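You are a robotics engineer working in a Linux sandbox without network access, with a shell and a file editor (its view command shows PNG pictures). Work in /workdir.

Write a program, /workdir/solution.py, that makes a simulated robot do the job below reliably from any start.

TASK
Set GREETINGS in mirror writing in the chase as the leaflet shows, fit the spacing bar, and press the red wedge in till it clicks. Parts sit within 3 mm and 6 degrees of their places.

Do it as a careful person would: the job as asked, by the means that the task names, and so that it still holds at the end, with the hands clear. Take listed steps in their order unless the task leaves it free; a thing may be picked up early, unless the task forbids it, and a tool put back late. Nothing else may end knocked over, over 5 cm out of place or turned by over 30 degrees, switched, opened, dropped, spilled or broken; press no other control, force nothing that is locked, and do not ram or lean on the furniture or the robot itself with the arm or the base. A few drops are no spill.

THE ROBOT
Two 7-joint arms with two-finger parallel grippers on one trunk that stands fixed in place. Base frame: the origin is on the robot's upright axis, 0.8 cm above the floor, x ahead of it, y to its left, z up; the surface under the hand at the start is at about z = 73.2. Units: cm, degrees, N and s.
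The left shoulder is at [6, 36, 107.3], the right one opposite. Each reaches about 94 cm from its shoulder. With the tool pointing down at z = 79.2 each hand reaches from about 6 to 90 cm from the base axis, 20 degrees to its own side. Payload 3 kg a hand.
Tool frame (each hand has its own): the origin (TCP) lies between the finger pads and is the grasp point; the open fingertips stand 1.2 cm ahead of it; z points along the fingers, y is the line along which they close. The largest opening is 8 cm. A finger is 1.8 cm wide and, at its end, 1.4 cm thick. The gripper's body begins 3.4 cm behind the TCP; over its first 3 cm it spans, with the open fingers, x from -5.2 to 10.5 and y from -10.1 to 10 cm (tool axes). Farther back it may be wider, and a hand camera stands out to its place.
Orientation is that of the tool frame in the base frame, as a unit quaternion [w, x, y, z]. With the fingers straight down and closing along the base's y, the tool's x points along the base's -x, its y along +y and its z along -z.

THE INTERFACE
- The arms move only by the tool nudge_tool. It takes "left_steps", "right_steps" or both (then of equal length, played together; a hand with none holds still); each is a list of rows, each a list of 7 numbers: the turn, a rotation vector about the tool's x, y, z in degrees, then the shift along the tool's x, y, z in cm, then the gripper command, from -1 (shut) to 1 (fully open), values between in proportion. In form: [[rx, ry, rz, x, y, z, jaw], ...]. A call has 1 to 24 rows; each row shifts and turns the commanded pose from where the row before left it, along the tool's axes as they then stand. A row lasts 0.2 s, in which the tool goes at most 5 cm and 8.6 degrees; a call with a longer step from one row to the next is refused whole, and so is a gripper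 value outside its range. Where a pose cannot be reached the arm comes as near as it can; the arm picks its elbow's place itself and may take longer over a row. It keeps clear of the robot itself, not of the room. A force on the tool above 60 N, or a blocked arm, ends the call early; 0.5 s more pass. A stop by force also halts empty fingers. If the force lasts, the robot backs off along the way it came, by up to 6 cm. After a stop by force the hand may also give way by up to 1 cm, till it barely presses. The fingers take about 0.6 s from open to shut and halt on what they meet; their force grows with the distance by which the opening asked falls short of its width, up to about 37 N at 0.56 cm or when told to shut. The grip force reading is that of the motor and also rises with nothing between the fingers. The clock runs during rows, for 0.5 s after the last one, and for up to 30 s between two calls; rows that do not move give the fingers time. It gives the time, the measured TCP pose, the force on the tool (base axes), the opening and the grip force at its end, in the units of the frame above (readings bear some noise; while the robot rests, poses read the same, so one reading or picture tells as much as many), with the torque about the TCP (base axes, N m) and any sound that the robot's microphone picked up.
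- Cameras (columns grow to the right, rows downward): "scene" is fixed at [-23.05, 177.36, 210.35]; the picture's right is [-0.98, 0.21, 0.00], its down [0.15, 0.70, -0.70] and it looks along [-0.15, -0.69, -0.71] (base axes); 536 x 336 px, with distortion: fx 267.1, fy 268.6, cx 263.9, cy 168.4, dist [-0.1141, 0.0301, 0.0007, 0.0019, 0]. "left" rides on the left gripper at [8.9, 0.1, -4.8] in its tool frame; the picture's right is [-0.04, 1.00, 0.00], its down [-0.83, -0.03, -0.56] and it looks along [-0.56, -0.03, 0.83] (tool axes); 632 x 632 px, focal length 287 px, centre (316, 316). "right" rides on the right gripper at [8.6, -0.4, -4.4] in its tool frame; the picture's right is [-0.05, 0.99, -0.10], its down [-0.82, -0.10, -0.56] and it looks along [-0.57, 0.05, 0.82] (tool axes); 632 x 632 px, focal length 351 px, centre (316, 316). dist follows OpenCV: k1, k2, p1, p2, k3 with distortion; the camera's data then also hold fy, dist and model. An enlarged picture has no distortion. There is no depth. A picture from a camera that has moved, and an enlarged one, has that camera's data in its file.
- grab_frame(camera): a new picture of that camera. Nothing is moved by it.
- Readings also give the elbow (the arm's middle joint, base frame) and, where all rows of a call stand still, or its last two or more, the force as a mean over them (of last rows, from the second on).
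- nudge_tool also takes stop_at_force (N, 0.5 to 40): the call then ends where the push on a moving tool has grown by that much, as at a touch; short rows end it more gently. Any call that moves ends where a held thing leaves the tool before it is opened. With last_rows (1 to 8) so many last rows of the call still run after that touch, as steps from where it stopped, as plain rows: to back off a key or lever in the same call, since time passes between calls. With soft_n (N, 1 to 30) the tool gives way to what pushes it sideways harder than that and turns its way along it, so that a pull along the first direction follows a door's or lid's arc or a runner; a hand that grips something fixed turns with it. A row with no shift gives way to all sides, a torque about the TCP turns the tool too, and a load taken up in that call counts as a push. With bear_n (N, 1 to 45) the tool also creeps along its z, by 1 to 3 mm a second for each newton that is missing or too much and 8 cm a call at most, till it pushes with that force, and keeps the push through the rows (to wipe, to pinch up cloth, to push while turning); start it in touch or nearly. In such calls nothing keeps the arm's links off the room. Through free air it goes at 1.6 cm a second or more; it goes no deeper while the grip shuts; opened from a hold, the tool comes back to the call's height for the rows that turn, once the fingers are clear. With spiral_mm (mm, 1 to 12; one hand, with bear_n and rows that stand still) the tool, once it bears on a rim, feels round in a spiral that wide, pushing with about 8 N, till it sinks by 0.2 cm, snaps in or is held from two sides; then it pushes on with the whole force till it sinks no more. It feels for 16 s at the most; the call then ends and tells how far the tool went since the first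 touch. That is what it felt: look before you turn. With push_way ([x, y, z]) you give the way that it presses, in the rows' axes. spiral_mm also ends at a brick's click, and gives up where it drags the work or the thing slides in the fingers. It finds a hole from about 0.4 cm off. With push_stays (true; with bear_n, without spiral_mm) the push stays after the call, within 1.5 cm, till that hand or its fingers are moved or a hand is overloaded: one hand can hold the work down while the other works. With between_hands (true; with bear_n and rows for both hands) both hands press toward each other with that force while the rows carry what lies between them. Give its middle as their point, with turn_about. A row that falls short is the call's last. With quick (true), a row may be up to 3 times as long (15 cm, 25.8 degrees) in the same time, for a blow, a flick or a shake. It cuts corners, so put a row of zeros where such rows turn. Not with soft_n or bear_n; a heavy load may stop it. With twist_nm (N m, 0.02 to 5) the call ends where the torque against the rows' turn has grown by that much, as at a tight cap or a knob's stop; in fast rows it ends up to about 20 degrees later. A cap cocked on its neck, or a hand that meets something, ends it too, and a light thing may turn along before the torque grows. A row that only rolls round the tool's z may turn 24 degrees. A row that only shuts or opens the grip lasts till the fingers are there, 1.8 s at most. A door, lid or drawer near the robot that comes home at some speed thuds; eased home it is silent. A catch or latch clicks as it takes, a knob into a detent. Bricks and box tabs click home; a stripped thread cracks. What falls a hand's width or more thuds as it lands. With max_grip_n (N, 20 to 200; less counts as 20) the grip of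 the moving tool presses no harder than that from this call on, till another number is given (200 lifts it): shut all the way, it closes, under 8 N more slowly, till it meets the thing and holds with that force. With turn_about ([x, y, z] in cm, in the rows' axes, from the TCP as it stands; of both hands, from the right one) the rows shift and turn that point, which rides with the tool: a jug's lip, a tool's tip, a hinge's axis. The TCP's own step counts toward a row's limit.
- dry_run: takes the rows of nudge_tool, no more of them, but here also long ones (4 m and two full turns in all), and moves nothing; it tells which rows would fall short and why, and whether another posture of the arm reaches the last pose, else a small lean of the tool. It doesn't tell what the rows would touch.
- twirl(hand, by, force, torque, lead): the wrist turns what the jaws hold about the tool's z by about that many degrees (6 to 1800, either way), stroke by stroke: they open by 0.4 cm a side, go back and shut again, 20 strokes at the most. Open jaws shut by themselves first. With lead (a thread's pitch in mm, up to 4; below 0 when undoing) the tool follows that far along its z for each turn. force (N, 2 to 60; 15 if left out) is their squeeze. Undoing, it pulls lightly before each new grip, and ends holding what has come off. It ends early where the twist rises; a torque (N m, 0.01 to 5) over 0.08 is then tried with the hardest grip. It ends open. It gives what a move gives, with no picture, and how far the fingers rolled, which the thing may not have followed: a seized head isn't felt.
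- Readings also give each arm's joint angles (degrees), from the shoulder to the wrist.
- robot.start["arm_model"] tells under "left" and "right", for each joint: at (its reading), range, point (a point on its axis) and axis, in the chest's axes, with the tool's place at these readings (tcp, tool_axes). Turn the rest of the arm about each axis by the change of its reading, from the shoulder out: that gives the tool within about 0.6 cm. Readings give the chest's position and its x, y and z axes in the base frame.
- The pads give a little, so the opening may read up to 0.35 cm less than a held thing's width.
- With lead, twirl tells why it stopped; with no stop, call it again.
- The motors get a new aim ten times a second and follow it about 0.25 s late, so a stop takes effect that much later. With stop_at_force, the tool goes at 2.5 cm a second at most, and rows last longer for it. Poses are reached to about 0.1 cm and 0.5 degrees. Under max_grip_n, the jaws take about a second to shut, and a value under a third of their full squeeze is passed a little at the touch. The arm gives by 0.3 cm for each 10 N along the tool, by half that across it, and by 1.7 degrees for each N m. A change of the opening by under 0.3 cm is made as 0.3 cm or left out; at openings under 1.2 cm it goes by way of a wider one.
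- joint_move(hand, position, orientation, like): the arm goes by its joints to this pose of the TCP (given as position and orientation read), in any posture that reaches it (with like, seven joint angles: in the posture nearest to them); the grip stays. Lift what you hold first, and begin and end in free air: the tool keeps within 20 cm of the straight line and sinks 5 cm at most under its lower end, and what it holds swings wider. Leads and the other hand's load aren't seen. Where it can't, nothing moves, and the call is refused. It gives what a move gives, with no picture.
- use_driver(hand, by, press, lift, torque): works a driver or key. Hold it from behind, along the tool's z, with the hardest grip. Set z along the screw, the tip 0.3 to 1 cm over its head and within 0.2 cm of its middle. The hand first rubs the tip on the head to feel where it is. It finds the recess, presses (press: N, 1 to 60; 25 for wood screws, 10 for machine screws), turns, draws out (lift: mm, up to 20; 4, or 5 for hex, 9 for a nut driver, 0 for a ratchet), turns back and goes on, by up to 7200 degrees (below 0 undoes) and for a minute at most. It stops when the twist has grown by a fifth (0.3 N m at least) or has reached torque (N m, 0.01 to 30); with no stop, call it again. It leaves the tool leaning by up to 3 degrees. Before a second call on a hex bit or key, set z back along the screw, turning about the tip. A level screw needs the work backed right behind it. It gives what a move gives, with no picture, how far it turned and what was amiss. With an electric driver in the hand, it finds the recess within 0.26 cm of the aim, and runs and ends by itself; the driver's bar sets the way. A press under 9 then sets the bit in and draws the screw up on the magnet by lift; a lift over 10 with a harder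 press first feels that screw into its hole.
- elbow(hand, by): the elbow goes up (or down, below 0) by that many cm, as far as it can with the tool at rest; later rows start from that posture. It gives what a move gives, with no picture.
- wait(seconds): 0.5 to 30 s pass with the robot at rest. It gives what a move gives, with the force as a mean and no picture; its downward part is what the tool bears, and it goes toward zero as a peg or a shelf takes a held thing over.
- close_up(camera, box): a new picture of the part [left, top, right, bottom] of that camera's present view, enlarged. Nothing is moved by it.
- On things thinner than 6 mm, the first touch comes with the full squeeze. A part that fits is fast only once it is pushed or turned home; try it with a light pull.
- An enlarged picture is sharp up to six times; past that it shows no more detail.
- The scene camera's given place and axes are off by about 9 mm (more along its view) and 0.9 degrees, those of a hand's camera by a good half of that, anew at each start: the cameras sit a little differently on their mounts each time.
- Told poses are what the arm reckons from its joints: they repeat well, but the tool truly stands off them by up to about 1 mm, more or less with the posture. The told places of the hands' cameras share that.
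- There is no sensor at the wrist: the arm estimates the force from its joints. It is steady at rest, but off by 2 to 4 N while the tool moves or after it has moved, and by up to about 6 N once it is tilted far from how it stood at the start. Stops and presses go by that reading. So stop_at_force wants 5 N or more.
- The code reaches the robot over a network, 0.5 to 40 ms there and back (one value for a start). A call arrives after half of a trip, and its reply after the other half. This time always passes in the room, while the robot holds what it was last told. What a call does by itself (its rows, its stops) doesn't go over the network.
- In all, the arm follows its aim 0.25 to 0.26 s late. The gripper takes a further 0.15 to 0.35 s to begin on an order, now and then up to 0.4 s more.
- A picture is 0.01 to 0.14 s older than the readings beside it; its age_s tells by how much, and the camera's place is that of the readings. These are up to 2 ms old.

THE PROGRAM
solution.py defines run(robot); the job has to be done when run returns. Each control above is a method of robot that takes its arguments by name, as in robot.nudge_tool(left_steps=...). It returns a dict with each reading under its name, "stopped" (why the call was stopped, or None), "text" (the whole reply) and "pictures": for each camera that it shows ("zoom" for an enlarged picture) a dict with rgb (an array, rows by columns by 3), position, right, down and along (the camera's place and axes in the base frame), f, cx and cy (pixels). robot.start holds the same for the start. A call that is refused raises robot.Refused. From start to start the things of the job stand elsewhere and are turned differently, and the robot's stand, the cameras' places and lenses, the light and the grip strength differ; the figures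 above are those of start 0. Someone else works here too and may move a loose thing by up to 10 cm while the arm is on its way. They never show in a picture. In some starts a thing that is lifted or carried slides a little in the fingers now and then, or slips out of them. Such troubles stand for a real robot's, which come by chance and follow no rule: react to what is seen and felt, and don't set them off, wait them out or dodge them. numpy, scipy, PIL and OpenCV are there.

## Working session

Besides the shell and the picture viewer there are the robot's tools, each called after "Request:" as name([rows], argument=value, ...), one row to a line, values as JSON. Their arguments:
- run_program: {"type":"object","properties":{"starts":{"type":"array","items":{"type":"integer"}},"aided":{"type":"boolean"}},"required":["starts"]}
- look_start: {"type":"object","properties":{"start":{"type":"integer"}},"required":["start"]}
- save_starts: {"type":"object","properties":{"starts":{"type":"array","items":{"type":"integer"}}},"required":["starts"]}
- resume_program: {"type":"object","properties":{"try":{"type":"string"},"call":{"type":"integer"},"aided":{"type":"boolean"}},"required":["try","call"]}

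Start 0 reads:
t: 0.0
left_position: [52.56, 17.78, 98.52]
left_orientation: [0.0, -0.001, 1.0, -0.001]
left_ft_force: [0.0, 0.0, 0.0]
left_torque: [0.0, 0.0, 0.0]
left_gripper_width: 8.0
left_finger_force: 0.2
left_joint angles: [17.0, -1.7, 4.4, 134.2, 0.2, 47.4, 21.2]
left_elbow: [12.79, 33.3, 139.11]
right_position: [55.21, -24.56, 104.28]
right_orientation: [0.0, -0.001, 1.0, 0.0]
right_ft_force: [0.0, 0.0, 0.0]
right_torque: [0.0, 0.0, 0.0]
right_gripper_width: 8.0
right_finger_force: 0.1
right_joint angles: [7.6, -5.4, 5.4, 129.3, 0.6, 56.1, 12.5]
right_elbow: [11.09, -34.49, 139.5]
chest position: [0.0, -0.0, 107.3]
chest axes: [[1.0, 0.0002, 0.0], [-0.0002, 1.0, 0.0], [0.0, 0.0, 1.0]]
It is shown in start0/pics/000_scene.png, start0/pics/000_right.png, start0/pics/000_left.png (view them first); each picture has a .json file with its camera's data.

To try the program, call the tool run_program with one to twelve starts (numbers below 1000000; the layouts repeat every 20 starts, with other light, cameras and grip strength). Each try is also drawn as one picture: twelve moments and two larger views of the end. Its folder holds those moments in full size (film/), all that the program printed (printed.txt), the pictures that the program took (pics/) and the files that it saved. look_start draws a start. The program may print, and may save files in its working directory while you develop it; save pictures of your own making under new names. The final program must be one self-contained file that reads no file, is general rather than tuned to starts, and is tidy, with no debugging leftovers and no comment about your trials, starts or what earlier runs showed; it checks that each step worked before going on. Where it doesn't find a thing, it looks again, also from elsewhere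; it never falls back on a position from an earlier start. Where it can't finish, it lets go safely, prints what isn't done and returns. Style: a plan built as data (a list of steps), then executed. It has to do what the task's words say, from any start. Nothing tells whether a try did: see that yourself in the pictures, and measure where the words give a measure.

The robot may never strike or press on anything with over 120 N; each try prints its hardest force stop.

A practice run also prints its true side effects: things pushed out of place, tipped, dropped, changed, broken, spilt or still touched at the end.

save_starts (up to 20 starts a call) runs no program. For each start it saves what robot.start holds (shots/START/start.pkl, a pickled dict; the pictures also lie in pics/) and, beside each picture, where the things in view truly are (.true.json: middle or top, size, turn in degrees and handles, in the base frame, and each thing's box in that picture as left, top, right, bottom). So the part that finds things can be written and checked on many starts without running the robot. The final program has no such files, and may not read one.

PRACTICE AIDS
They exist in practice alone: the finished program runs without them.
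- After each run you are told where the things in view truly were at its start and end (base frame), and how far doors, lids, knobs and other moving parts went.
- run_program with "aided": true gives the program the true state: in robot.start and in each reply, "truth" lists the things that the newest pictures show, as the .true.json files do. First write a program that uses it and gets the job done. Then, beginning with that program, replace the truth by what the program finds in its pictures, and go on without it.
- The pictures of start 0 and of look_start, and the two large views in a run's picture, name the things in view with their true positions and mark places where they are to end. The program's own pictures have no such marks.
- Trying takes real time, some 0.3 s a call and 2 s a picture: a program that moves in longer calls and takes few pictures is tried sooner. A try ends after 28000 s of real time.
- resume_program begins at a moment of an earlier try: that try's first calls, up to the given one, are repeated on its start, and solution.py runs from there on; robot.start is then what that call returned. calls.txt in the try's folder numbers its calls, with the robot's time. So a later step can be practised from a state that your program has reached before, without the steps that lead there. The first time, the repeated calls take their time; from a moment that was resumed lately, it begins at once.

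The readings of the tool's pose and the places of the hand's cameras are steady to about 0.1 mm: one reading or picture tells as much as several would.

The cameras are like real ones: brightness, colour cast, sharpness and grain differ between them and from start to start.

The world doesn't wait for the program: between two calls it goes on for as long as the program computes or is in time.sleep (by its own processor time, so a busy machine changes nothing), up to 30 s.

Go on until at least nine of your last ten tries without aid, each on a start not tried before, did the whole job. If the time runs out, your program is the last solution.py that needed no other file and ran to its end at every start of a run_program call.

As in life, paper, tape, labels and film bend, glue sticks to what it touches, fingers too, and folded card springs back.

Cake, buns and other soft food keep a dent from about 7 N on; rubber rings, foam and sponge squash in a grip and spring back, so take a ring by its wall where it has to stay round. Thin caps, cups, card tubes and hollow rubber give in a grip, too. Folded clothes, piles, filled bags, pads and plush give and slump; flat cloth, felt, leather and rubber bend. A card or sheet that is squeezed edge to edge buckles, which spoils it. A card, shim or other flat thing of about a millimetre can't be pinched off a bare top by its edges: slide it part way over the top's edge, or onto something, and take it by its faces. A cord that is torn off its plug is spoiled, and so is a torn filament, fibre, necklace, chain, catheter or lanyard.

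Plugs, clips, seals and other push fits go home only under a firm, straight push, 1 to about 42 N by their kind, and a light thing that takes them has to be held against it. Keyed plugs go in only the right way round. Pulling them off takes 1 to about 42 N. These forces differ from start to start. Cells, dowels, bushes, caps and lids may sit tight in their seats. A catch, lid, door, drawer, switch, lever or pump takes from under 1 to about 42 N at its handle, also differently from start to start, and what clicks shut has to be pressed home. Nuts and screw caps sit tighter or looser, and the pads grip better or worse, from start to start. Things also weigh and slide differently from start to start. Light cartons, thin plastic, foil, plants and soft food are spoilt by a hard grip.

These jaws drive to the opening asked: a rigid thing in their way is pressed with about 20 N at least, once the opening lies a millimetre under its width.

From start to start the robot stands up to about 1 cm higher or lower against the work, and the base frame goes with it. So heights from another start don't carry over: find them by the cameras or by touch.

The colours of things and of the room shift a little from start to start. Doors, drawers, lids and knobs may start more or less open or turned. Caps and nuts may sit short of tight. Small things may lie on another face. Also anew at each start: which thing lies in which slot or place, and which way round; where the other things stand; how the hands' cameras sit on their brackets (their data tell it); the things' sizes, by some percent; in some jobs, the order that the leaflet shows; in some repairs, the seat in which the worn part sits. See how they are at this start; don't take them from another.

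```bash
cd /workdir; ls -laR . | head -50; for f in start0/pics/*.json; do echo $f; cat $f; echo; done; nproc; free -g; python3 -c "import cv2, scipy, numpy; print(cv2.__version__, scipy.__version__, numpy.__version__)"
```

```text
.:
total 16
drwxr-xr-x  4 agent agent 4096 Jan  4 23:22 .
drwxr-xr-x 22 root  root  4096 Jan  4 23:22 ..
drwxr-xr-x  2 agent agent 4096 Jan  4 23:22 pics
drwxr-xr-x  3 agent agent 4096 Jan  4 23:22 start0

./pics:
total 8
drwxr-xr-x 2 agent agent 4096 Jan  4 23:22 .
drwxr-xr-x 4 agent agent 4096 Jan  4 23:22 ..

./start0:
total 12
drwxr-xr-x 3 agent agent 4096 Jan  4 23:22 .
drwxr-xr-x 4 agent agent 4096 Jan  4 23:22 ..
drwxr-xr-x 2 agent agent 4096 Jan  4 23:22 pics

./start0/pics:
total 1180
drwxr-xr-x 2 agent agent   4096 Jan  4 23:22 .
drwxr-xr-x 3 agent agent   4096 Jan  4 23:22 ..
-rw-r--r-- 1 agent agent    198 Jan  1  1970 000_left.json
-rw-r--r-- 1 agent agent 433702 Jan  1  1970 000_left.png
-rw-r--r-- 1 agent agent    195 Jan  1  1970 000_right.json
-rw-r--r-- 1 agent agent 500377 Jan  1  1970 000_right.png
-rw-r--r-- 1 agent agent    276 Jan  1  1970 000_scene.json
-rw-r--r-- 1 agent agent 246510 Jan  1  1970 000_scene.png
start0/pics/000_left.json
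{"position": [43.69, 17.92, 103.33], "right": [0.0429, 0.9991, -0.0052], "down": [0.8292, -0.0327, 0.5581], "along": [0.5574, -0.0283, -0.8298], "f": 287.3, "cx": 316.0, "cy": 316.0, "age_s": 0.031}
start0/pics/000_right.json
{"position": [46.6, -24.88, 108.72], "right": [0.0509, 0.9936, 0.1008], "down": [0.823, -0.0989, 0.5594], "along": [0.5658, 0.0545, -0.8228], "f": 351.0, "cx": 316.0, "cy": 316.0, "age_s": 0.044}
start0/pics/000_scene.json
{"position": [-23.05, 177.36, 210.35], "right": [-0.9768, 0.2142, 0.0], "down": [0.1527, 0.6963, -0.7013], "along": [-0.1502, -0.6851, -0.7128], "f": 267.1, "cx": 263.9, "cy": 168.4, "fy": 268.6, "dist": [-0.1141, 0.0301, 0.0007, 0.0019, 0], "model": "radial", "age_s": 0.024}
2
               total        used        free      shared  buff/cache   available
Mem:               3           0           3           0           0           3
Swap:              0           0           0
4.12.0 1.16.1 2.3.5
```

View /workdir/start0/pics/000_scene.png

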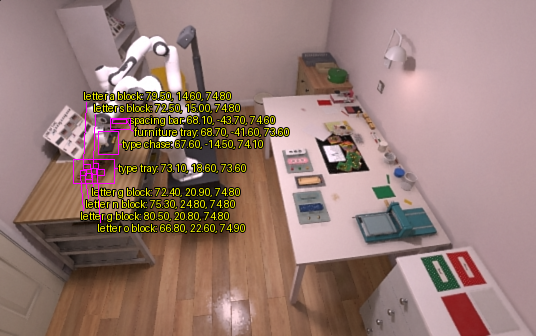

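View /workdir/start0/pics/000_right.png

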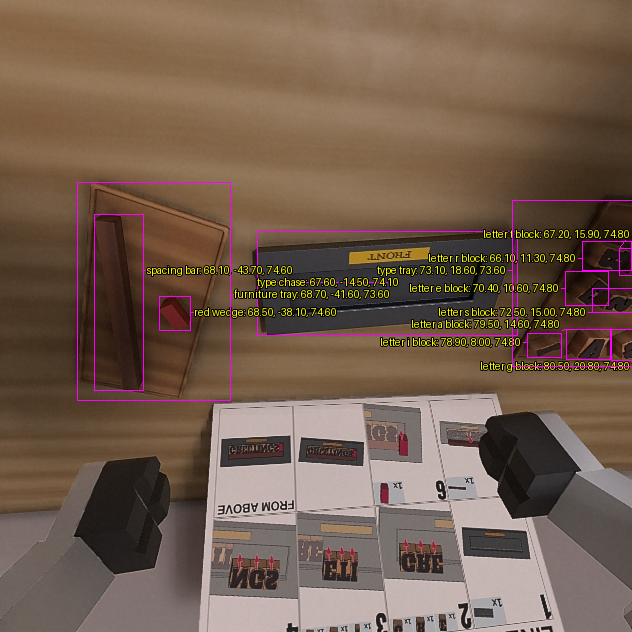

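View /workdir/start0/pics/000_left.png

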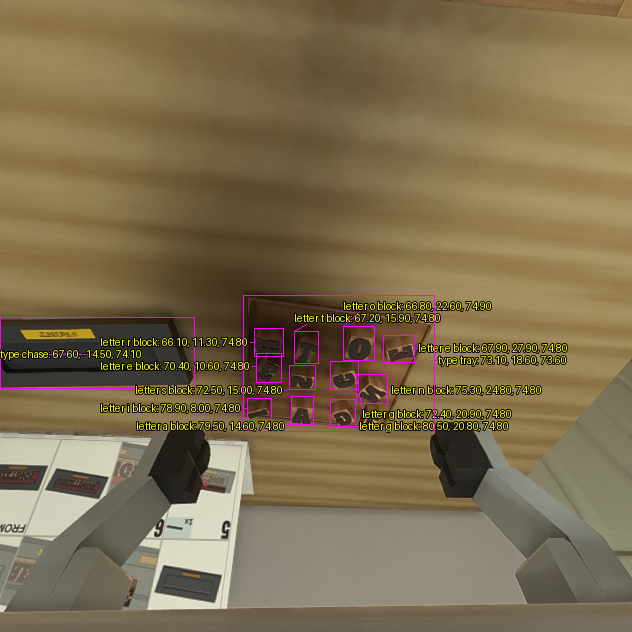

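Request:
save_starts(starts=[0,1,2,3,4,5,6,7,8,9,10,11,12,13,14,15,16,17,18,19])

```text
shots/0: start.pkl, pics/000_scene.true.json, pics/000_right.true.json, pics/000_left.true.json
shots/1: start.pkl, pics/000_scene.true.json, pics/000_right.true.json, pics/000_left.true.json
shots/2: start.pkl, pics/000_scene.true.json, pics/000_right.true.json, pics/000_left.true.json
shots/3: start.pkl, pics/000_scene.true.json, pics/000_right.true.json, pics/000_left.true.json
shots/4: start.pkl, pics/000_scene.true.json, pics/000_right.true.json, pics/000_left.true.json
shots/5: start.pkl, pics/000_scene.true.json, pics/000_right.true.json, pics/000_left.true.json
shots/6: start.pkl, pics/000_scene.true.json, pics/000_right.true.json, pics/000_left.true.json
shots/7: start.pkl, pics/000_scene.true.json, pics/000_right.true.json, pics/000_left.true.json
shots/8: start.pkl, pics/000_scene.true.json, pics/000_right.true.json, pics/000_left.true.json
shots/9: start.pkl, pics/000_scene.true.json, pics/000_right.true.json, pics/000_left.true.json
shots/10: start.pkl, pics/000_scene.true.json, pics/000_right.true.json, pics/000_left.true.json
shots/11: start.pkl, pics/000_scene.true.json, pics/000_right.true.json, pics/000_left.true.json
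shots/12: start.pkl, pics/000_scene.true.json, pics/000_right.true.json, pics/000_left.true.json
shots/13: start.pkl, pics/000_scene.true.json, pics/000_right.true.json, pics/000_left.true.json
shots/14: start.pkl, pics/000_scene.true.json, pics/000_right.true.json, pics/000_left.true.json
shots/15: start.pkl, pics/000_scene.true.json, pics/000_right.true.json, pics/000_left.true.json
shots/16: start.pkl, pics/000_scene.true.json, pics/000_right.true.json, pics/000_left.true.json
shots/17: start.pkl, pics/000_scene.true.json, pics/000_right.true.json, pics/000_left.true.json
shots/18: start.pkl, pics/000_scene.true.json, pics/000_right.true.json, pics/000_left.true.json
shots/19: start.pkl, pics/000_scene.true.json, pics/000_right.true.json, pics/000_left.true.json
```

```bash
cd /workdir; ls shots/0 shots/0/pics; cat shots/0/pics/000_right.true.json; echo; cat shots/0/pics/000_left.true.json; echo; cat shots/0/pics/000_scene.true.json; python3 -c "
import pickle
d=pickle.load(open('shots/0/start.pkl','rb'))
for k,v in d.items():
    if k!='pictures': print(k, repr(v))
for k,v in d['pictures'].items(): print(k,{a:b for a,b in v.items() if a!='rgb'})
"
```

```text
shots/0:
pics
start.pkl

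shots/0/pics:
000_left.json
000_left.png
000_left.true.json
000_right.json
000_right.png
000_right.true.json
000_scene.json
000_scene.png
000_scene.true.json
{"time_s": 0.0, "things": [{"name": "type chase", "centre": [67.6, -14.5, 74.1], "size": [27.7, 10.5, 1.7], "yaw": -91.0, "tilt": 0, "foot_top_z": [73.2, 74.9], "box": [257, 231, 517, 335]}, {"name": "letter g block", "centre": [72.4, 20.9, 74.8], "size": [2.6, 3.2, 2.2], "yaw": 16.0, "tilt": 0, "foot_top_z": [73.6, 75.9]}, {"name": "letter r block", "centre": [66.1, 11.3, 74.8], "size": [2.4, 3.2, 2.2], "yaw": 167.0, "tilt": 0, "foot_top_z": [73.6, 75.9], "box": [582, 241, 631, 270]}, {"name": "letter e block", "centre": [70.4, 10.6, 74.8], "size": [2.0, 3.2, 2.2], "yaw": -125.0, "tilt": 0, "foot_top_z": [73.6, 75.9], "box": [565, 271, 608, 305]}, {"name": "letter e block", "centre": [67.9, 27.9, 74.8], "size": [2.0, 3.2, 2.2], "yaw": 16.0, "tilt": 0, "foot_top_z": [73.6, 75.9]}, {"name": "letter t block", "centre": [67.2, 15.9, 74.8], "size": [2.2, 3.2, 2.2], "yaw": 69.0, "tilt": 0, "foot_top_z": [73.6, 75.9], "box": [619, 248, 632, 275]}, {"name": "letter i block", "centre": [78.9, 8.0, 74.8], "size": [1.1, 3.2, 2.2], "yaw": 20.0, "tilt": 0, "foot_top_z": [73.6, 75.9], "box": [527, 333, 561, 357]}, {"name": "letter n block", "centre": [75.3, 24.8, 74.8], "size": [2.8, 3.2, 2.2], "yaw": 144.0, "tilt": 0, "foot_top_z": [73.6, 75.9]}, {"name": "letter g block", "centre": [80.5, 20.8, 74.8], "size": [2.6, 3.2, 2.2], "yaw": 114.0, "tilt": 0, "foot_top_z": [73.6, 75.9], "box": [611, 329, 632, 360]}, {"name": "letter s block", "centre": [72.5, 15.0, 74.8], "size": [2.1, 3.2, 2.2], "yaw": -13.0, "tilt": 0, "foot_top_z": [73.6, 75.9], "box": [592, 288, 632, 312]}, {"name": "spacing bar", "centre": [68.1, -43.7, 74.6], "size":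 [21.4, 1.7, 1.9], "yaw": -12.0, "tilt": 0, "foot_top_z": [73.6, 75.5], "box": [94, 214, 143, 390]}, {"name": "red wedge", "centre": [68.5, -38.1, 74.6], "size": [1.5, 3.1, 2.0], "yaw": 109.0, "tilt": 0, "foot_top_z": [73.6, 75.6], "box": [159, 296, 190, 330]}, {"name": "letter o block", "centre": [66.8, 22.6, 74.9], "size": [3.0, 3.6, 2.4], "yaw": -102.0, "tilt": 0, "foot_top_z": [73.6, 76.1]}, {"name": "type tray", "centre": [73.1, 18.6, 73.6], "size": [23.2, 22.3, 0.8], "yaw": -102.0, "tilt": 0, "foot_top_z": [73.2, 74.1], "box": [512, 200, 632, 366]}, {"name": "letter a block", "centre": [79.5, 14.6, 74.8], "size": [3.1, 3.4, 2.4], "yaw": 81.0, "tilt": 0, "foot_top_z": [73.6, 76.0], "box": [566, 329, 610, 359]}, {"name": "furniture tray", "centre": [68.7, -41.6, 73.6], "size": [12.5, 25.4, 0.8], "yaw": -115.0, "tilt": 0, "foot_top_z": [73.2, 74.0], "box": [77, 182, 230, 400]}]}
{"time_s": 0.0, "things": [{"name": "type chase", "centre": [67.6, -14.5, 74.1], "size": [27.7, 10.5, 1.7], "yaw": -91.0, "tilt": 0, "foot_top_z": [73.2, 74.9], "box": [0, 317, 194, 388]}, {"name": "letter g block", "centre": [72.4, 20.9, 74.8], "size": [2.6, 3.2, 2.2], "yaw": 16.0, "tilt": 0, "foot_top_z": [73.6, 75.9], "box": [330, 361, 358, 389]}, {"name": "letter r block", "centre": [66.1, 11.3, 74.8], "size": [2.4, 3.2, 2.2], "yaw": 167.0, "tilt": 0, "foot_top_z": [73.6, 75.9], "box": [254, 328, 283, 356]}, {"name": "letter e block", "centre": [70.4, 10.6, 74.8], "size": [2.0, 3.2, 2.2], "yaw": -125.0, "tilt": 0, "foot_top_z": [73.6, 75.9], "box": [256, 353, 281, 382]}, {"name": "letter e block", "centre": [67.9, 27.9, 74.8], "size": [2.0, 3.2, 2.2], "yaw": 16.0, "tilt": 0, "foot_top_z": [73.6, 75.9], "box": [383, 335, 414, 362]}, {"name": "letter t block", "centre": [67.2, 15.9, 74.8], "size":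 [2.2, 3.2, 2.2], "yaw": 69.0, "tilt": 0, "foot_top_z": [73.6, 75.9], "box": [294, 331, 318, 363]}, {"name": "letter i block", "centre": [78.9, 8.0, 74.8], "size": [1.1, 3.2, 2.2], "yaw": 20.0, "tilt": 0, "foot_top_z": [73.6, 75.9], "box": [247, 398, 271, 419]}, {"name": "letter n block", "centre": [75.3, 24.8, 74.8], "size": [2.8, 3.2, 2.2], "yaw": 144.0, "tilt": 0, "foot_top_z": [73.6, 75.9], "box": [356, 374, 387, 403]}, {"name": "letter g block", "centre": [80.5, 20.8, 74.8], "size": [2.6, 3.2, 2.2], "yaw": 114.0, "tilt": 0, "foot_top_z": [73.6, 75.9], "box": [330, 399, 355, 426]}, {"name": "letter s block", "centre": [72.5, 15.0, 74.8], "size": [2.1, 3.2, 2.2], "yaw": -13.0, "tilt": 0, "foot_top_z": [73.6, 75.9], "box": [289, 365, 315, 389]}, {"name": "spacing bar", "centre": [68.1, -43.7, 74.6], "size": [21.4, 1.7, 1.9], "yaw": -12.0, "tilt": 0, "foot_top_z": [73.6, 75.5]}, {"name": "red wedge", "centre": [68.5, -38.1, 74.6], "size": [1.5, 3.1, 2.0], "yaw": 109.0, "tilt": 0, "foot_top_z": [73.6, 75.6]}, {"name": "letter o block", "centre": [66.8, 22.6, 74.9], "size": [3.0, 3.6, 2.4], "yaw": -102.0, "tilt": 0, "foot_top_z": [73.6, 76.1], "box": [343, 326, 374, 360]}, {"name": "type tray", "centre": [73.1, 18.6, 73.6], "size": [23.2, 22.3, 0.8], "yaw": -102.0, "tilt": 0, "foot_top_z": [73.2, 74.1], "box": [243, 295, 434, 431]}, {"name": "letter a block", "centre": [79.5, 14.6, 74.8], "size": [3.1, 3.4, 2.4], "yaw": 81.0, "tilt": 0, "foot_top_z": [73.6, 76.0], "box": [291, 396, 313, 424]}, {"name": "furniture tray", "centre": [68.7, -41.6, 73.6], "size": [12.5, 25.4, 0.8], "yaw": -115.0, "tilt": 0, "foot_top_z": [73.2, 74.0]}]}
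{"time_s": 0.0, "things": [{"name": "type chase", "centre": [67.6, -14.5, 74.1], "size": [27.7, 10.5, 1.7], "yaw": -91.0, "tilt": 0, "foot_top_z": [73.2, 74.9], "box": [98, 131, 118, 154]}, {"name": "letter g block", "centre": [72.4, 20.9, 74.8], "size": [2.6, 3.2, 2.2], "yaw": 16.0, "tilt": 0, "foot_top_z": [73.6, 75.9], "box": [91, 168, 96, 174]}, {"name": "letter r block", "centre": [66.1, 11.3, 74.8], "size": [2.4, 3.2, 2.2], "yaw": 167.0, "tilt": 0, "foot_top_z": [73.6, 75.9]}, {"name": "letter e block", "centre": [70.4, 10.6, 74.8], "size": [2.0, 3.2, 2.2], "yaw": -125.0, "tilt": 0, "foot_top_z": [73.6, 75.9]}, {"name": "letter e block", "centre": [67.9, 27.9, 74.8], "size": [2.0, 3.2, 2.2], "yaw": 16.0, "tilt": 0, "foot_top_z": [73.6, 75.9]}, {"name": "letter t block", "centre": [67.2, 15.9, 74.8], "size": [2.2, 3.2, 2.2], "yaw": 69.0, "tilt": 0, "foot_top_z": [73.6, 75.9]}, {"name": "letter i block", "centre": [78.9, 8.0, 74.8], "size": [1.1, 3.2, 2.2], "yaw": 20.0, "tilt": 0, "foot_top_z": [73.6, 75.9]}, {"name": "letter n block", "centre": [75.3, 24.8, 74.8], "size": [2.8, 3.2, 2.2], "yaw": 144.0, "tilt": 0, "foot_top_z": [73.6, 75.9], "box": [85, 173, 92, 179]}, {"name": "letter g block", "centre": [80.5, 20.8, 74.8], "size": [2.6, 3.2, 2.2], "yaw": 114.0, "tilt": 0, "foot_top_z": [73.6, 75.9], "box": [80, 170, 86, 175]}, {"name": "letter s block", "centre": [72.5, 15.0, 74.8], "size": [2.1, 3.2, 2.2], "yaw": -13.0, "tilt": 0, "foot_top_z": [73.6, 75.9], "box": [93, 163, 98, 168]}, {"name": "spacing bar", "centre": [68.1, -43.7, 74.6], "size": [21.4, 1.7, 1.9], "yaw": -12.0, "tilt": 0, "foot_top_z": [73.6, 75.5], "box": [112, 119, 126, 123]}, {"name": "red wedge", "centre": [68.5, -38.1, 74.6], "size": [1.5, 3.1, 2.0], "yaw": 109.0, "tilt": 0, "foot_top_z": [73.6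, 75.6]}, {"name": "letter o block", "centre": [66.8, 22.6, 74.9], "size": [3.0, 3.6, 2.4], "yaw": -102.0, "tilt": 0, "foot_top_z": [73.6, 76.1], "box": [97, 169, 104, 175]}, {"name": "type tray", "centre": [73.1, 18.6, 73.6], "size": [23.2, 22.3, 0.8], "yaw": -102.0, "tilt": 0, "foot_top_z": [73.2, 74.1], "box": [73, 159, 114, 183]}, {"name": "letter a block", "centre": [79.5, 14.6, 74.8], "size": [3.1, 3.4, 2.4], "yaw": 81.0, "tilt": 0, "foot_top_z": [73.6, 76.0], "box": [83, 164, 90, 169]}, {"name": "furniture tray", "centre": [68.7, -41.6, 73.6], "size": [12.5, 25.4, 0.8], "yaw": -115.0, "tilt": 0, "foot_top_z": [73.2, 74.0], "box": [110, 118, 130, 129]}]}stopped None
text 't: 0.0\nleft_position: [52.56, 17.78, 98.52]\nleft_orientation: [0.0, -0.001, 1.0, -0.001]\nleft_ft_force: [0.0, 0.0, 0.0]\nleft_torque: [0.0, 0.0, 0.0]\nleft_gripper_width: 8.0\nleft_finger_force: 0.2\nleft_joint angles: [17.0, -1.7, 4.4, 134.2, 0.2, 47.4, 21.2]\nleft_elbow: [12.79, 33.3, 139.11]\nright_position: [55.21, -24.56, 104.28]\nright_orientation: [0.0, -0.001, 1.0, 0.0]\nright_ft_force: [0.0, 0.0, 0.0]\nright_torque: [0.0, 0.0, 0.0]\nright_gripper_width: 8.0\nright_finger_force: 0.1\nright_joint angles: [7.6, -5.4, 5.4, 129.3, 0.6, 56.1, 12.5]\nright_elbow: [11.09, -34.49, 139.5]\nchest position: [0.0, -0.0, 107.3]\nchest axes: [[1.0, 0.0002, 0.0], [-0.0002, 1.0, 0.0], [0.0, 0.0, 1.0]]'
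t 0.0
left_position [52.56, 17.78, 98.52]
left_orientation [0.0, -0.001, 1.0, -0.001]
left_ft_force [0.0, 0.0, 0.0]
left_torque [0.0, 0.0, 0.0]
left_gripper_width 8.0
left_finger_force 0.2
left_joint angles [17.0, -1.7, 4.4, 134.2, 0.2, 47.4, 21.2]
left_elbow [12.79, 33.3, 139.11]
right_position [55.21, -24.56, 104.28]
right_orientation [0.0, -0.001, 1.0, 0.0]
right_ft_force [0.0, 0.0, 0.0]
right_torque [0.0, 0.0, 0.0]
right_gripper_width 8.0
right_finger_force 0.1
right_joint angles [7.6, -5.4, 5.4, 129.3, 0.6, 56.1, 12.5]
right_elbow [11.09, -34.49, 139.5]
chest position [0.0, -0.0, 107.3]
chest axes [[1.0, 0.0002, 0.0], [-0.0002, 1.0, 0.0], [0.0, 0.0, 1.0]]
arm_model {'left': {'at': [16.98, -1.66, 4.38, 134.23, 0.23, 47.36, 21.24], 'range': [[-164.0, 164.0], [-99.0, 99.0], [-164.0, 164.0], [6.0, 174.0], [-164.0, 164.0], [-33.0, 179.0], [-209.0, 119.0]], 'point': [[6.0, 36.0, 0.0], [6.0, 36.0, 0.0], [5.13, 36.27, 31.59], [12.81, 33.26, 31.82], [44.36, 20.97, 11.92], [44.36, 20.97, 11.92], [52.57, 17.78, 1.23]], 'axis': [[0.0, 0.0, -1.0], [0.2921, 0.9564, 0.0], [0.0277, -0.0084, -0.9996], [0.3642, 0.9313, 0.0022], [-0.6863, 0.2668, 0.6766], [0.3616, 0.9323, -0.0008], [-0.0008, 0.0012, 1.0]], 'slides': [False, False, False, False, False, False, False], 'tcp': [52.58, 17.77, -8.77], 'tool_axes': [[-1.0, -0.0007, -0.0008], [-0.0007, 1.0, -0.0012], [0.0008, -0.0012, -1.0]]}, 'right': {'at': [7.6, -5.42, 5.38, 129.28, 0.63, 56.13, 12.53], 'range': [[-164.0, 164.0], [-99.0, 99.0], [-164.0, 164.0], [6.0, 174.0], [-164.0, 164.0], [-33.0, 179.0], [-209.0, 119.0]], 'point': [[6.0, -36.0, 0.0], [6.0, -36.0, 0.0], [3.04, -36.39, 31.46], [11.05, -34.55, 32.23], [46.62, -26.49, 17.68], [46.62, -26.49, 17.68], [55.21, -24.57, 6.97]], 'axis': [[0.0, 0.0, 1.0], [-0.1322, 0.9912, 0.0], [-0.0936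, -0.0125, 0.9955], [-0.2242, 0.9745, -0.0089], [0.8101, 0.1813, -0.5575], [-0.2182, 0.9759, 0.0003], [-0.0003, 0.0002, -1.0]], 'slides': [False, False, False, False, False, False, False], 'tcp': [55.2, -24.57, -3.03], 'tool_axes': [[-1.0, -0.0012, 0.0003], [-0.0012, 1.0, 0.0002], [-0.0003, 0.0002, -1.0]]}}
scene {'position': array([-23.05, 177.36, 210.35]), 'right': array([-0.9768,  0.2142,  0.    ]), 'down': array([ 0.1527,  0.6963, -0.7013]), 'along': array([-0.1502, -0.6851, -0.7128]), 'f': 267.1, 'cx': 263.9, 'cy': 168.4, 'fy': 268.6, 'dist': array([-0.1141,  0.0301,  0.0007,  0.0019,  0.    ]), 'model': 'radial', 'age_s': 0.024}
right {'position': array([ 46.6 , -24.88, 108.72]), 'right': array([0.0509, 0.9936, 0.1008]), 'down': array([ 0.823 , -0.0989,  0.5594]), 'along': array([ 0.5658,  0.0545, -0.8228]), 'f': 351.0, 'cx': 316.0, 'cy': 316.0, 'age_s': 0.044}
left {'position': array([ 43.69,  17.92, 103.33]), 'right': array([ 0.0429,  0.9991, -0.0052]), 'down': array([ 0.8292, -0.0327,  0.5581]), 'along': array([ 0.5574, -0.0283, -0.8298]), 'f': 287.3, 'cx': 316.0, 'cy': 316.0, 'age_s': 0.031}
```

```bash
cd /workdir; mkdir -p dev out; cat > dev/summ.py <<'E'
import pickle, json, numpy as np, cv2
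for s in range(20):
    d=pickle.load(open(f'shots/{s}/start.pkl','rb'))
    T={}
    for c in ['scene','left','right']:
        for t in json.load(open(f'shots/{s}/pics/000_{c}.true.json'))['things']:
            T[(t['name'],tuple(t['centre']))]=t
    print('---',s,d['left_position'],d['right_position'],d['left_orientation'],d['right_orientation'],d['pictures']['left']['f'],d['pictures']['right']['f'], d['pictures']['left']['rgb'].shape)
    L=[]
    for k,t in T.items():
        if 'letter' in t['name']: L.append(f"{t['name'][7]}{t['size'][0]}x{t['size'][1]}x{t['size'][2]}"+('T' if t['tilt'] else ''))
        else: print('  ',t['name'],t['centre'],t['size'],t['yaw'],t['tilt'],t['foot_top_z'])
    print('  ',' '.join(sorted(L)))
E
python3 dev/summ.py
python3 - <<'E'
import cv2, numpy as np
for g in range(2):
    rows=[]
    for r in range(2):
        row=[]
        for s in range(g*4+r*2+1,g*4+r*2+3):
            for c in ['left','right']:
                im=cv2.imread(f'/workdir/shots/{s}/pics/000_{c}.png')[::-1,::-1]
                row.append(cv2.resize(im,(500,500),interpolation=cv2.INTER_AREA))
        rows.append(np.hstack(row))
    cv2.imwrite(f'/workdir/out/m{g}.jpg',np.vstack(rows))
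E
```

```text
--- 0 [52.56, 17.78, 98.52] [55.21, -24.56, 104.28] [0.0, -0.001, 1.0, -0.001] [0.0, -0.001, 1.0, 0.0] 287.3 351.0 (632, 632, 3)
   type chase [67.6, -14.5, 74.1] [27.7, 10.5, 1.7] -91.0 0 [73.2, 74.9]
   spacing bar [68.1, -43.7, 74.6] [21.4, 1.7, 1.9] -12.0 0 [73.6, 75.5]
   red wedge [68.5, -38.1, 74.6] [1.5, 3.1, 2.0] 109.0 0 [73.6, 75.6]
   type tray [73.1, 18.6, 73.6] [23.2, 22.3, 0.8] -102.0 0 [73.2, 74.1]
   furniture tray [68.7, -41.6, 73.6] [12.5, 25.4, 0.8] -115.0 0 [73.2, 74.0]
   a3.1x3.4x2.4 e2.0x3.2x2.2 e2.0x3.2x2.2 g2.6x3.2x2.2 g2.6x3.2x2.2 i1.1x3.2x2.2 n2.8x3.2x2.2 o3.0x3.6x2.4 r2.4x3.2x2.2 s2.1x3.2x2.2 t2.2x3.2x2.2
--- 1 [53.82, 21.81, 105.68] [44.99, -26.95, 106.11] [0.0, 0.0, 1.0, 0.0] [0.001, 0.001, 1.0, 0.0] 334.3 306.0 (632, 632, 3)
   type chase [73.9, -14.0, 74.3] [26.9, 10.2, 1.7] -79.0 0 [73.4, 75.1]
   spacing bar [76.1, -43.1, 74.7] [20.8, 1.7, 1.9] -175.0 0 [73.8, 75.7]
   red wedge [81.4, 12.0, 74.8] [1.5, 3.0, 2.0] 167.0 0 [73.9, 75.8]
   type tray [73.8, 20.3, 73.9] [25.9, 23.2, 0.8] -73.0 0 [73.4, 74.3]
   a3.0x3.3x2.3 e2.0x3.2x2.2 e2.0x3.2x2.2 g2.5x3.2x2.2 g2.5x3.2x2.2 i1.1x3.2x2.2 l1.8x3.3x2.3 n2.7x3.2x2.2 o2.7x3.3x2.3 r2.3x3.2x2.2 s2.0x3.2x2.2 t2.1x3.2x2.2
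--- 2 [56.07, 21.8, 108.0] [51.72, -22.87, 104.27] [-0.001, -0.001, 1.0, -0.001] [0.0, 0.0, 1.0, 0.0] 298.7 306.2 (632, 632, 3)
   type chase [66.9, -17.9, 74.5] [27.7, 10.5, 1.7] -112.0 0 [73.6, 75.3]
   spacing bar [64.6, -49.0, 75.0] [21.4, 1.7, 1.9] 155.0 0 [74.0, 75.9]
   red wedge [65.1, -44.7, 75.0] [1.5, 3.1, 2.0] 170.0 0 [74.0, 76.0]
   type tray [75.6, 10.5, 74.0] [25.5, 22.1, 0.8] -114.0 0 [73.6, 74.4]
   furniture tray [65.7, -47.2, 74.0] [13.0, 24.9, 0.8] -116.0 0 [73.6, 74.4]
   a3.0x3.3x2.4 e2.0x3.2x2.2 e2.0x3.2x2.2 g2.6x3.2x2.2 g2.6x3.2x2.2 i1.1x3.2x2.2 n2.8x3.2x2.2 o2.7x3.3x2.4 r2.4x3.2x2.2 s2.1x3.2x2.2 t2.2x3.2x2.2
--- 3 [41.01, 59.16, 98.12] [50.46, -26.96, 100.19] [0.0, 0.0, 1.0, 0.0] [0.0, 0.0, 1.0, 0.0] 283.4 310.3 (632, 632, 3)
   type chase [75.0, -29.3, 74.9] [29.1, 11.0, 1.8] -127.0 0 [74.0, 75.8]
   spacing bar [69.5, -57.9, 75.4] [22.5, 1.8, 2.0] 1.0 0 [74.4, 76.4]
   red wedge [64.8, -53.1, 75.5] [1.6, 3.2, 2.1] 11.0 0 [74.4, 76.5]
   furniture tray [69.1, -55.1, 74.4] [12.2, 25.0, 0.8] -82.0 0 [74.0, 74.8]
   e2.1x3.4x2.3 e2.1x3.4x2.3 g2.7x3.4x2.3 g2.7x3.4x2.3 i1.2x3.4x2.3 n2.9x3.4x2.3 r2.5x3.4x2.3 s2.2x3.4x2.3 t2.3x3.4x2.3
--- 4 [50.72, 24.97, 106.28] [58.8, -18.13, 105.63] [0.0, 0.0, 1.0, 0.0] [0.0, 0.0, 1.0, 0.0] 346.9 334.8 (632, 632, 3)
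   type chase [78.0, -19.3, 74.7] [29.3, 11.1, 1.8] -82.0 0 [73.8, 75.6]
   spacing bar [76.6, -45.5, 75.2] [22.7, 1.8, 2.0] -171.0 0 [74.2, 76.2]
   red wedge [71.6, -38.7, 75.2] [1.6, 3.2, 2.1] 85.0 0 [74.2, 76.3]
   type tray [67.8, 16.4, 74.2] [26.7, 23.5, 0.9] -61.0 0 [73.8, 74.6]
   a3.1x3.3x2.2 e2.1x3.4x2.4 e2.1x3.4x2.4 g2.7x3.4x2.4 g2.7x3.4x2.4 i1.2x3.4x2.4 l2.0x3.5x2.4 n2.9x3.4x2.4 o2.6x3.1x2.5 r2.5x3.4x2.4 s2.2x3.4x2.4 t2.3x3.4x2.4
--- 5 [59.55, 21.58, 100.75] [47.98, -23.76, 98.79] [0.0, 0.0, 1.0, 0.0] [0.001, 0.0, 1.0, 0.0] 330.8 340.3 (632, 632, 3)
   type chase [72.1, -14.6, 75.2] [27.8, 10.5, 1.7] -80.0 0 [74.4, 76.1]
   spacing bar [78.1, -44.7, 75.7] [21.5, 1.7, 1.9] 175.0 0 [74.7, 76.7]
   red wedge [76.8, -39.8, 75.7] [1.5, 3.1, 2.0] -123.0 0 [74.7, 76.8]
   type tray [75.4, 15.9, 74.8] [24.1, 21.1, 0.8] -90.0 0 [74.4, 75.2]
   a3.3x3.6x2.3 e2.0x3.3x2.2 e2.0x3.3x2.2 g2.6x3.3x2.2 g2.6x3.3x2.2 i1.2x3.3x2.2 l1.9x3.4x2.2 n2.8x3.3x2.2 o2.7x3.2x2.2 r2.4x3.3x2.2 s2.1x3.3x2.2 t2.2x3.3x2.2
--- 6 [59.28, 23.81, 105.56] [58.43, -28.02, 102.43] [0.0, 0.0, 1.0, 0.0] [0.0, 0.001, 1.0, 0.0] 335.8 331.4 (632, 632, 3)
   type chase [69.6, -16.6, 74.1] [29.3, 11.1, 1.8] -99.0 0 [73.2, 75.0]
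   spacing bar [70.9, -45.0, 74.6] [22.7, 1.8, 2.0] 162.0 0 [73.6, 75.6]
   red wedge [67.7, -36.8, 74.7] [1.6, 3.2, 2.1] 101.0 0 [73.6, 75.7]
   furniture tray [70.9, -42.0, 73.6] [12.2, 25.5, 0.8] -104.0 0 [73.2, 74.0]
   type tray [78.1, 12.3, 73.6] [23.1, 21.1, 0.9] -89.0 0 [73.2, 74.1]
   e2.1x3.4x2.4 e2.1x3.4x2.4 g2.7x3.4x2.4 g2.7x3.4x2.4 i1.2x3.4x2.4 l1.8x3.3x2.2 n2.9x3.4x2.4 o2.6x3.2x2.4 r2.5x3.4x2.4 s2.2x3.4x2.4 t2.3x3.4x2.4
--- 7 [58.82, 23.99, 105.64] [48.66, -24.68, 108.85] [0.0, 0.0, 1.0, 0.0] [0.0, 0.0, 1.0, 0.0] 280.4 334.8 (632, 632, 3)
   type chase [68.9, -19.9, 75.0] [26.8, 10.2, 1.7] -104.0 0 [74.2, 75.9]
   spacing bar [67.0, -49.8, 75.5] [20.8, 1.7, 1.9] 171.0 0 [74.6, 76.4]
   red wedge [63.1, -45.6, 75.6] [1.5, 3.0, 1.9] 51.0 0 [74.6, 76.5]
   type tray [67.0, 11.0, 74.6] [23.8, 20.9, 0.8] -89.0 0 [74.2, 75.0]
   a3.0x3.3x2.5 e1.9x3.1x2.2 e1.9x3.1x2.2 g2.5x3.1x2.2 g2.5x3.1x2.2 i1.1x3.1x2.2 l1.9x3.4x2.5 n2.7x3.1x2.2 o2.8x3.4x2.2 r2.3x3.1x2.2 s2.0x3.1x2.2 t2.1x3.1x2.2
--- 8 [56.74, 39.2, 106.31] [48.05, -6.8, 101.39] [0.0, 0.0, 1.0, -0.001] [0.0, -0.001, 1.0, 0.0] 294.1 306.2 (632, 632, 3)
   type chase [75.1, 2.4, 73.9] [27.4, 10.4, 1.7] -100.0 0 [73.1, 74.8]
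   spacing bar [81.7, -30.0, 74.4] [21.2, 1.7, 1.9] -168.0 0 [73.5, 75.4]
   red wedge [75.8, -24.4, 74.5] [1.5, 3.0, 2.0] -180.0 0 [73.5, 75.5]
   type tray [65.5, 33.0, 73.5] [26.0, 21.9, 0.8] -62.0 0 [73.1, 73.9]
   a3.0x3.3x2.2 e2.0x3.2x2.2 e2.0x3.2x2.2 g2.6x3.2x2.2 g2.6x3.2x2.2 i1.1x3.2x2.2 l1.9x3.5x2.2 n2.7x3.2x2.2 o3.0x3.6x2.2 r2.4x3.2x2.2 s2.1x3.2x2.2 t2.2x3.2x2.2
--- 9 [61.24, 31.54, 99.29] [59.65, -21.72, 99.8] [0.0, 0.0, 1.0, -0.001] [0.0, 0.001, 1.0, 0.0] 325.1 311.8 (632, 632, 3)
   type chase [76.2, -18.0, 75.0] [29.5, 11.2, 1.8] -73.0 0 [74.1, 76.0]
   spacing bar [81.8, -47.0, 75.5] [22.9, 1.8, 2.0] -153.0 0 [74.5, 76.5]
   red wedge [76.2, -44.2, 75.6] [1.6, 3.3, 2.1] 127.0 0 [74.5, 76.6]
   type tray [75.2, 12.6, 74.5] [25.6, 20.5, 0.8] -84.0 0 [74.1, 74.9]
   a3.1x3.4x2.2 e2.1x3.5x2.4 e2.1x3.5x2.4 g2.8x3.5x2.4 g2.8x3.5x2.4 i1.2x3.5x2.4 l1.8x3.1x2.4 n3.0x3.5x2.4 o2.6x3.1x2.5 r2.5x3.5x2.4 s2.2x3.5x2.4 t2.3x3.5x2.4
--- 10 [49.06, 19.12, 100.94] [57.91, -27.57, 105.87] [0.0, 0.0, 1.0, 0.0] [0.0, -0.001, 1.0, 0.0] 284.4 310.8 (632, 632, 3)
   type chase [66.3, -18.1, 75.6] [28.3, 10.7, 1.8] -69.0 0 [74.7, 76.5]
   spacing bar [74.6, -44.1, 76.1] [21.9, 1.8, 2.0] -166.0 0 [75.1, 77.1]
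   red wedge [72.4, -38.8, 76.1] [1.6, 3.1, 2.1] -47.0 0 [75.1, 77.2]
   type tray [68.8, 14.0, 75.1] [23.9, 20.7, 0.9] -65.0 0 [74.7, 75.6]
   a3.2x3.5x2.5 e2.1x3.3x2.3 e2.1x3.3x2.3 g2.6x3.3x2.3 g2.6x3.3x2.3 i1.2x3.3x2.3 l2.0x3.6x2.2 n2.8x3.3x2.3 o2.6x3.1x2.2 r2.4x3.3x2.3 s2.1x3.3x2.3 t2.2x3.3x2.3
--- 11 [50.71, 34.63, 107.21] [55.86, -9.73, 107.32] [0.0, -0.001, 1.0, 0.0] [0.001, -0.001, 1.0, 0.0] 286.5 329.4 (632, 632, 3)
   type chase [63.6, -5.5, 75.5] [29.0, 11.0, 1.8] -75.0 0 [74.6, 76.4]
   spacing bar [71.2, -33.7, 76.0] [22.5, 1.8, 2.0] -142.0 0 [75.0, 77.0]
   red wedge [64.4, -31.2, 76.0] [1.6, 3.2, 2.1] 133.0 0 [75.0, 77.1]
   type tray [63.3, 28.3, 75.0] [26.9, 23.7, 0.7] -81.0 0 [74.6, 75.3]
   a3.3x3.7x2.5 e2.1x3.4x2.3 e2.1x3.4x2.3 g2.7x3.4x2.3 g2.7x3.4x2.3 i1.2x3.4x2.3 l2.0x3.6x2.4 n2.9x3.4x2.3 o2.7x3.2x2.3 r2.5x3.4x2.3 s2.2x3.4x2.3 t2.3x3.4x2.3
--- 12 [49.62, 23.78, 103.02] [64.56, -16.55, 107.34] [0.0, 0.001, 1.0, 0.0] [0.0, 0.0, 1.0, 0.0] 347.6 318.7 (632, 632, 3)
   type chase [56.1, -14.7, 74.1] [27.0, 10.2, 1.7] -136.0 0 [73.3, 75.0]
   spacing bar [59.9, -40.0, 74.6] [20.9, 1.7, 1.9] -179.0 0 [73.7, 75.5]
   red wedge [57.9, -36.2, 74.6] [1.5, 3.0, 2.0] 131.0 0 [73.7, 75.6]
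   type tray [60.6, 18.9, 73.7] [26.0, 23.2, 0.8] -75.0 0 [73.3, 74.0]
   type leaflet [86.4, -12.8, 86.5] [42.0, 19.3, 26.5] -91.0 0 [73.3, 99.8]
   e2.0x3.2x2.2 e2.0x3.2x2.2 g2.5x3.2x2.2 g2.5x3.2x2.2 i1.1x3.2x2.2 l1.9x3.4x2.2 n2.7x3.2x2.2 o2.7x3.3x2.5 r2.3x3.2x2.2 s2.0x3.2x2.2 t2.1x3.2x2.2
--- 13 [57.55, 19.24, 104.05] [56.48, -27.81, 105.19] [0.001, -0.001, 1.0, 0.0] [0.0, 0.0, 1.0, 0.0] 296.1 347.0 (632, 632, 3)
   type chase [71.6, -19.3, 74.5] [27.7, 10.5, 1.7] -80.0 0 [73.6, 75.4]
   spacing bar [70.6, -43.7, 75.0] [21.5, 1.7, 1.9] -2.0 0 [74.0, 76.0]
   red wedge [67.0, -39.9, 75.0] [1.5, 3.1, 2.0] 88.0 0 [74.0, 76.0]
   type tray [66.8, 17.7, 74.1] [24.9, 23.2, 0.8] -84.0 0 [73.6, 74.5]
   a3.2x3.5x2.5 e2.0x3.3x2.2 e2.0x3.3x2.2 g2.6x3.3x2.2 g2.6x3.3x2.2 i1.1x3.3x2.2 l1.9x3.5x2.4 n2.8x3.3x2.2 o2.6x3.2x2.3 r2.4x3.3x2.2 s2.1x3.3x2.2 t2.2x3.3x2.2
--- 14 [47.37, 24.22, 105.26] [64.71, -15.23, 104.25] [-0.001, 0.0, 1.0, 0.0] [0.001, 0.001, 1.0, 0.0] 337.0 280.7 (632, 632, 3)
   type chase [66.3, -5.9, 74.2] [28.3, 10.7, 1.8] -90.0 0 [73.3, 75.1]
   spacing bar [70.2, -35.2, 74.7] [21.9, 1.8, 2.0] 176.0 0 [73.7, 75.7]
   red wedge [68.7, -29.9, 74.8] [1.6, 3.1, 2.0] 165.0 0 [73.7, 75.8]
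   furniture tray [70.1, -33.2, 73.7] [12.2, 26.0, 0.8] -94.0 0 [73.3, 74.1]
   type leaflet [97.4, -8.3, 86.6] [42.0, 19.3, 26.5] -92.0 0 [73.3, 99.9]
   type tray [73.1, 22.8, 73.8] [24.7, 23.3, 0.8] -87.0 0 [73.3, 74.2]
   e2.0x3.3x2.3 e2.0x3.3x2.3 g2.6x3.3x2.3 g2.6x3.3x2.3 i1.2x3.3x2.3 n2.8x3.3x2.3 o3.0x3.6x2.3 r2.4x3.3x2.3 s2.1x3.3x2.3 t2.2x3.3x2.3
--- 15 [56.4, 14.86, 99.67] [60.82, -26.44, 105.36] [0.0, 0.001, 1.0, 0.0] [0.0, -0.001, 1.0, 0.0] 342.1 309.5 (632, 632, 3)
   type chase [80.2, -28.1, 75.4] [26.8, 10.2, 1.7] -85.0 0 [74.6, 76.2]
   spacing bar [73.7, -53.3, 75.9] [20.7, 1.7, 1.8] -166.0 0 [74.9, 76.8]
   red wedge [73.3, -48.4, 75.9] [1.5, 3.0, 1.9] 8.0 0 [74.9, 76.9]
   type tray [76.9, 9.4, 74.9] [24.8, 22.5, 0.7] -94.0 0 [74.5, 75.3]
   a3.2x3.6x2.2 e1.9x3.1x2.2 e1.9x3.1x2.2 g2.5x3.1x2.2 g2.5x3.1x2.2 i1.1x3.1x2.2 l1.8x3.2x2.4 n2.7x3.1x2.2 o2.7x3.3x2.2 r2.3x3.1x2.2 s2.0x3.1x2.2 t2.1x3.1x2.2
--- 16 [59.88, 23.23, 101.34] [52.82, -34.31, 103.25] [0.0, 0.0, 1.0, 0.0] [0.0, -0.001, 1.0, 0.0] 318.7 292.3 (632, 632, 3)
   type chase [67.9, -20.6, 74.4] [28.1, 10.7, 1.7] -83.0 0 [73.5, 75.2]
   spacing bar [71.1, -47.9, 74.9] [21.8, 1.7, 1.9] -162.0 0 [73.9, 75.8]
   red wedge [64.4, -45.6, 74.9] [1.6, 3.1, 2.0] -69.0 0 [73.9, 75.9]
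   type tray [63.8, 7.7, 73.9] [23.4, 21.5, 0.8] -91.0 0 [73.5, 74.3]
   a2.9x3.2x2.3 e2.0x3.3x2.3 e2.0x3.3x2.3 g2.6x3.3x2.3 g2.6x3.3x2.3 i1.2x3.3x2.3 l1.8x3.3x2.3 n2.8x3.3x2.3 o2.9x3.5x2.5 r2.4x3.3x2.3 s2.1x3.3x2.3 t2.2x3.3x2.3
--- 17 [57.39, 35.57, 105.4] [51.32, -13.07, 100.01] [0.0, 0.0, 1.0, 0.0] [0.0, 0.0, 1.0, 0.0] 345.0 300.9 (632, 632, 3)
   type chase [63.3, -10.2, 74.8] [27.0, 10.2, 1.7] -96.0 0 [73.9, 75.6]
   spacing bar [62.9, -37.8, 75.2] [20.9, 1.7, 1.9] 172.0 0 [74.3, 76.2]
   red wedge [63.1, -32.7, 75.3] [1.5, 3.0, 2.0] -125.0 0 [74.3, 76.3]
   type tray [66.8, 24.8, 74.3] [23.1, 21.9, 0.8] -102.0 0 [73.9, 74.8]
   furniture tray [64.1, -35.8, 74.3] [12.6, 24.3, 0.7] -94.0 0 [73.9, 74.7]
   e2.0x3.2x2.2 e2.0x3.2x2.2 g2.5x3.2x2.2 g2.5x3.2x2.2 i1.1x3.2x2.2 l1.8x3.1x2.3 n2.7x3.2x2.2 o2.7x3.3x2.4 r2.3x3.2x2.2 s2.0x3.2x2.2 t2.1x3.2x2.2
--- 18 [49.39, 16.93, 106.16] [49.51, -32.96, 103.27] [0.001, 0.002, 1.0, 0.0] [0.0, 0.0, 1.0, 0.0] 280.0 282.5 (632, 632, 3)
   type chase [65.7, -22.7, 75.6] [27.6, 10.5, 1.7] -87.0 0 [74.7, 76.4]
   spacing bar [66.9, -49.2, 76.1] [21.4, 1.7, 1.9] -160.0 0 [75.1, 77.0]
   red wedge [65.5, -45.5, 76.1] [1.5, 3.1, 2.0] 98.0 0 [75.1, 77.1]
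   furniture tray [67.5, -47.6, 75.1] [13.2, 25.8, 0.8] -75.0 0 [74.7, 75.5]
   type tray [70.0, 11.9, 75.1] [26.4, 21.5, 0.7] -95.0 0 [74.7, 75.5]
   e2.0x3.2x2.2 e2.0x3.2x2.2 g2.6x3.2x2.2 g2.6x3.2x2.2 i1.1x3.2x2.2 l1.9x3.3x2.4 n2.8x3.2x2.2 o2.9x3.6x2.2 r2.4x3.2x2.2 s2.1x3.2x2.2 t2.2x3.2x2.2
--- 19 [53.69, 17.79, 106.56] [60.65, -24.52, 101.96] [0.0, 0.0, 1.0, 0.0] [0.0, 0.0, 1.0, 0.0] 325.2 310.1 (632, 632, 3)
   type chase [63.1, -19.3, 75.3] [28.7, 10.9, 1.8] -65.0 0 [74.4, 76.2]
   spacing bar [59.7, -46.4, 75.8] [22.2, 1.8, 2.0] 156.0 0 [74.8, 76.8]
   red wedge [60.9, -39.9, 75.9] [1.6, 3.2, 2.1] -8.0 0 [74.8, 76.9]
   furniture tray [60.8, -43.9, 74.8] [12.0, 25.0, 0.8] -114.0 0 [74.4, 75.2]
   type leaflet [91.1, -25.2, 87.7] [42.0, 19.3, 26.5] -103.0 0 [74.4, 101.0]
   type tray [72.7, 14.0, 74.8] [23.6, 22.7, 0.8] -88.0 0 [74.4, 75.2]
   e2.1x3.4x2.3 e2.1x3.4x2.3 g2.7x3.4x2.3 g2.7x3.4x2.3 i1.2x3.4x2.3 n2.9x3.4x2.3 o2.9x3.5x2.4 r2.5x3.4x2.3 s2.2x3.4x2.3 t2.3x3.4x2.3
```

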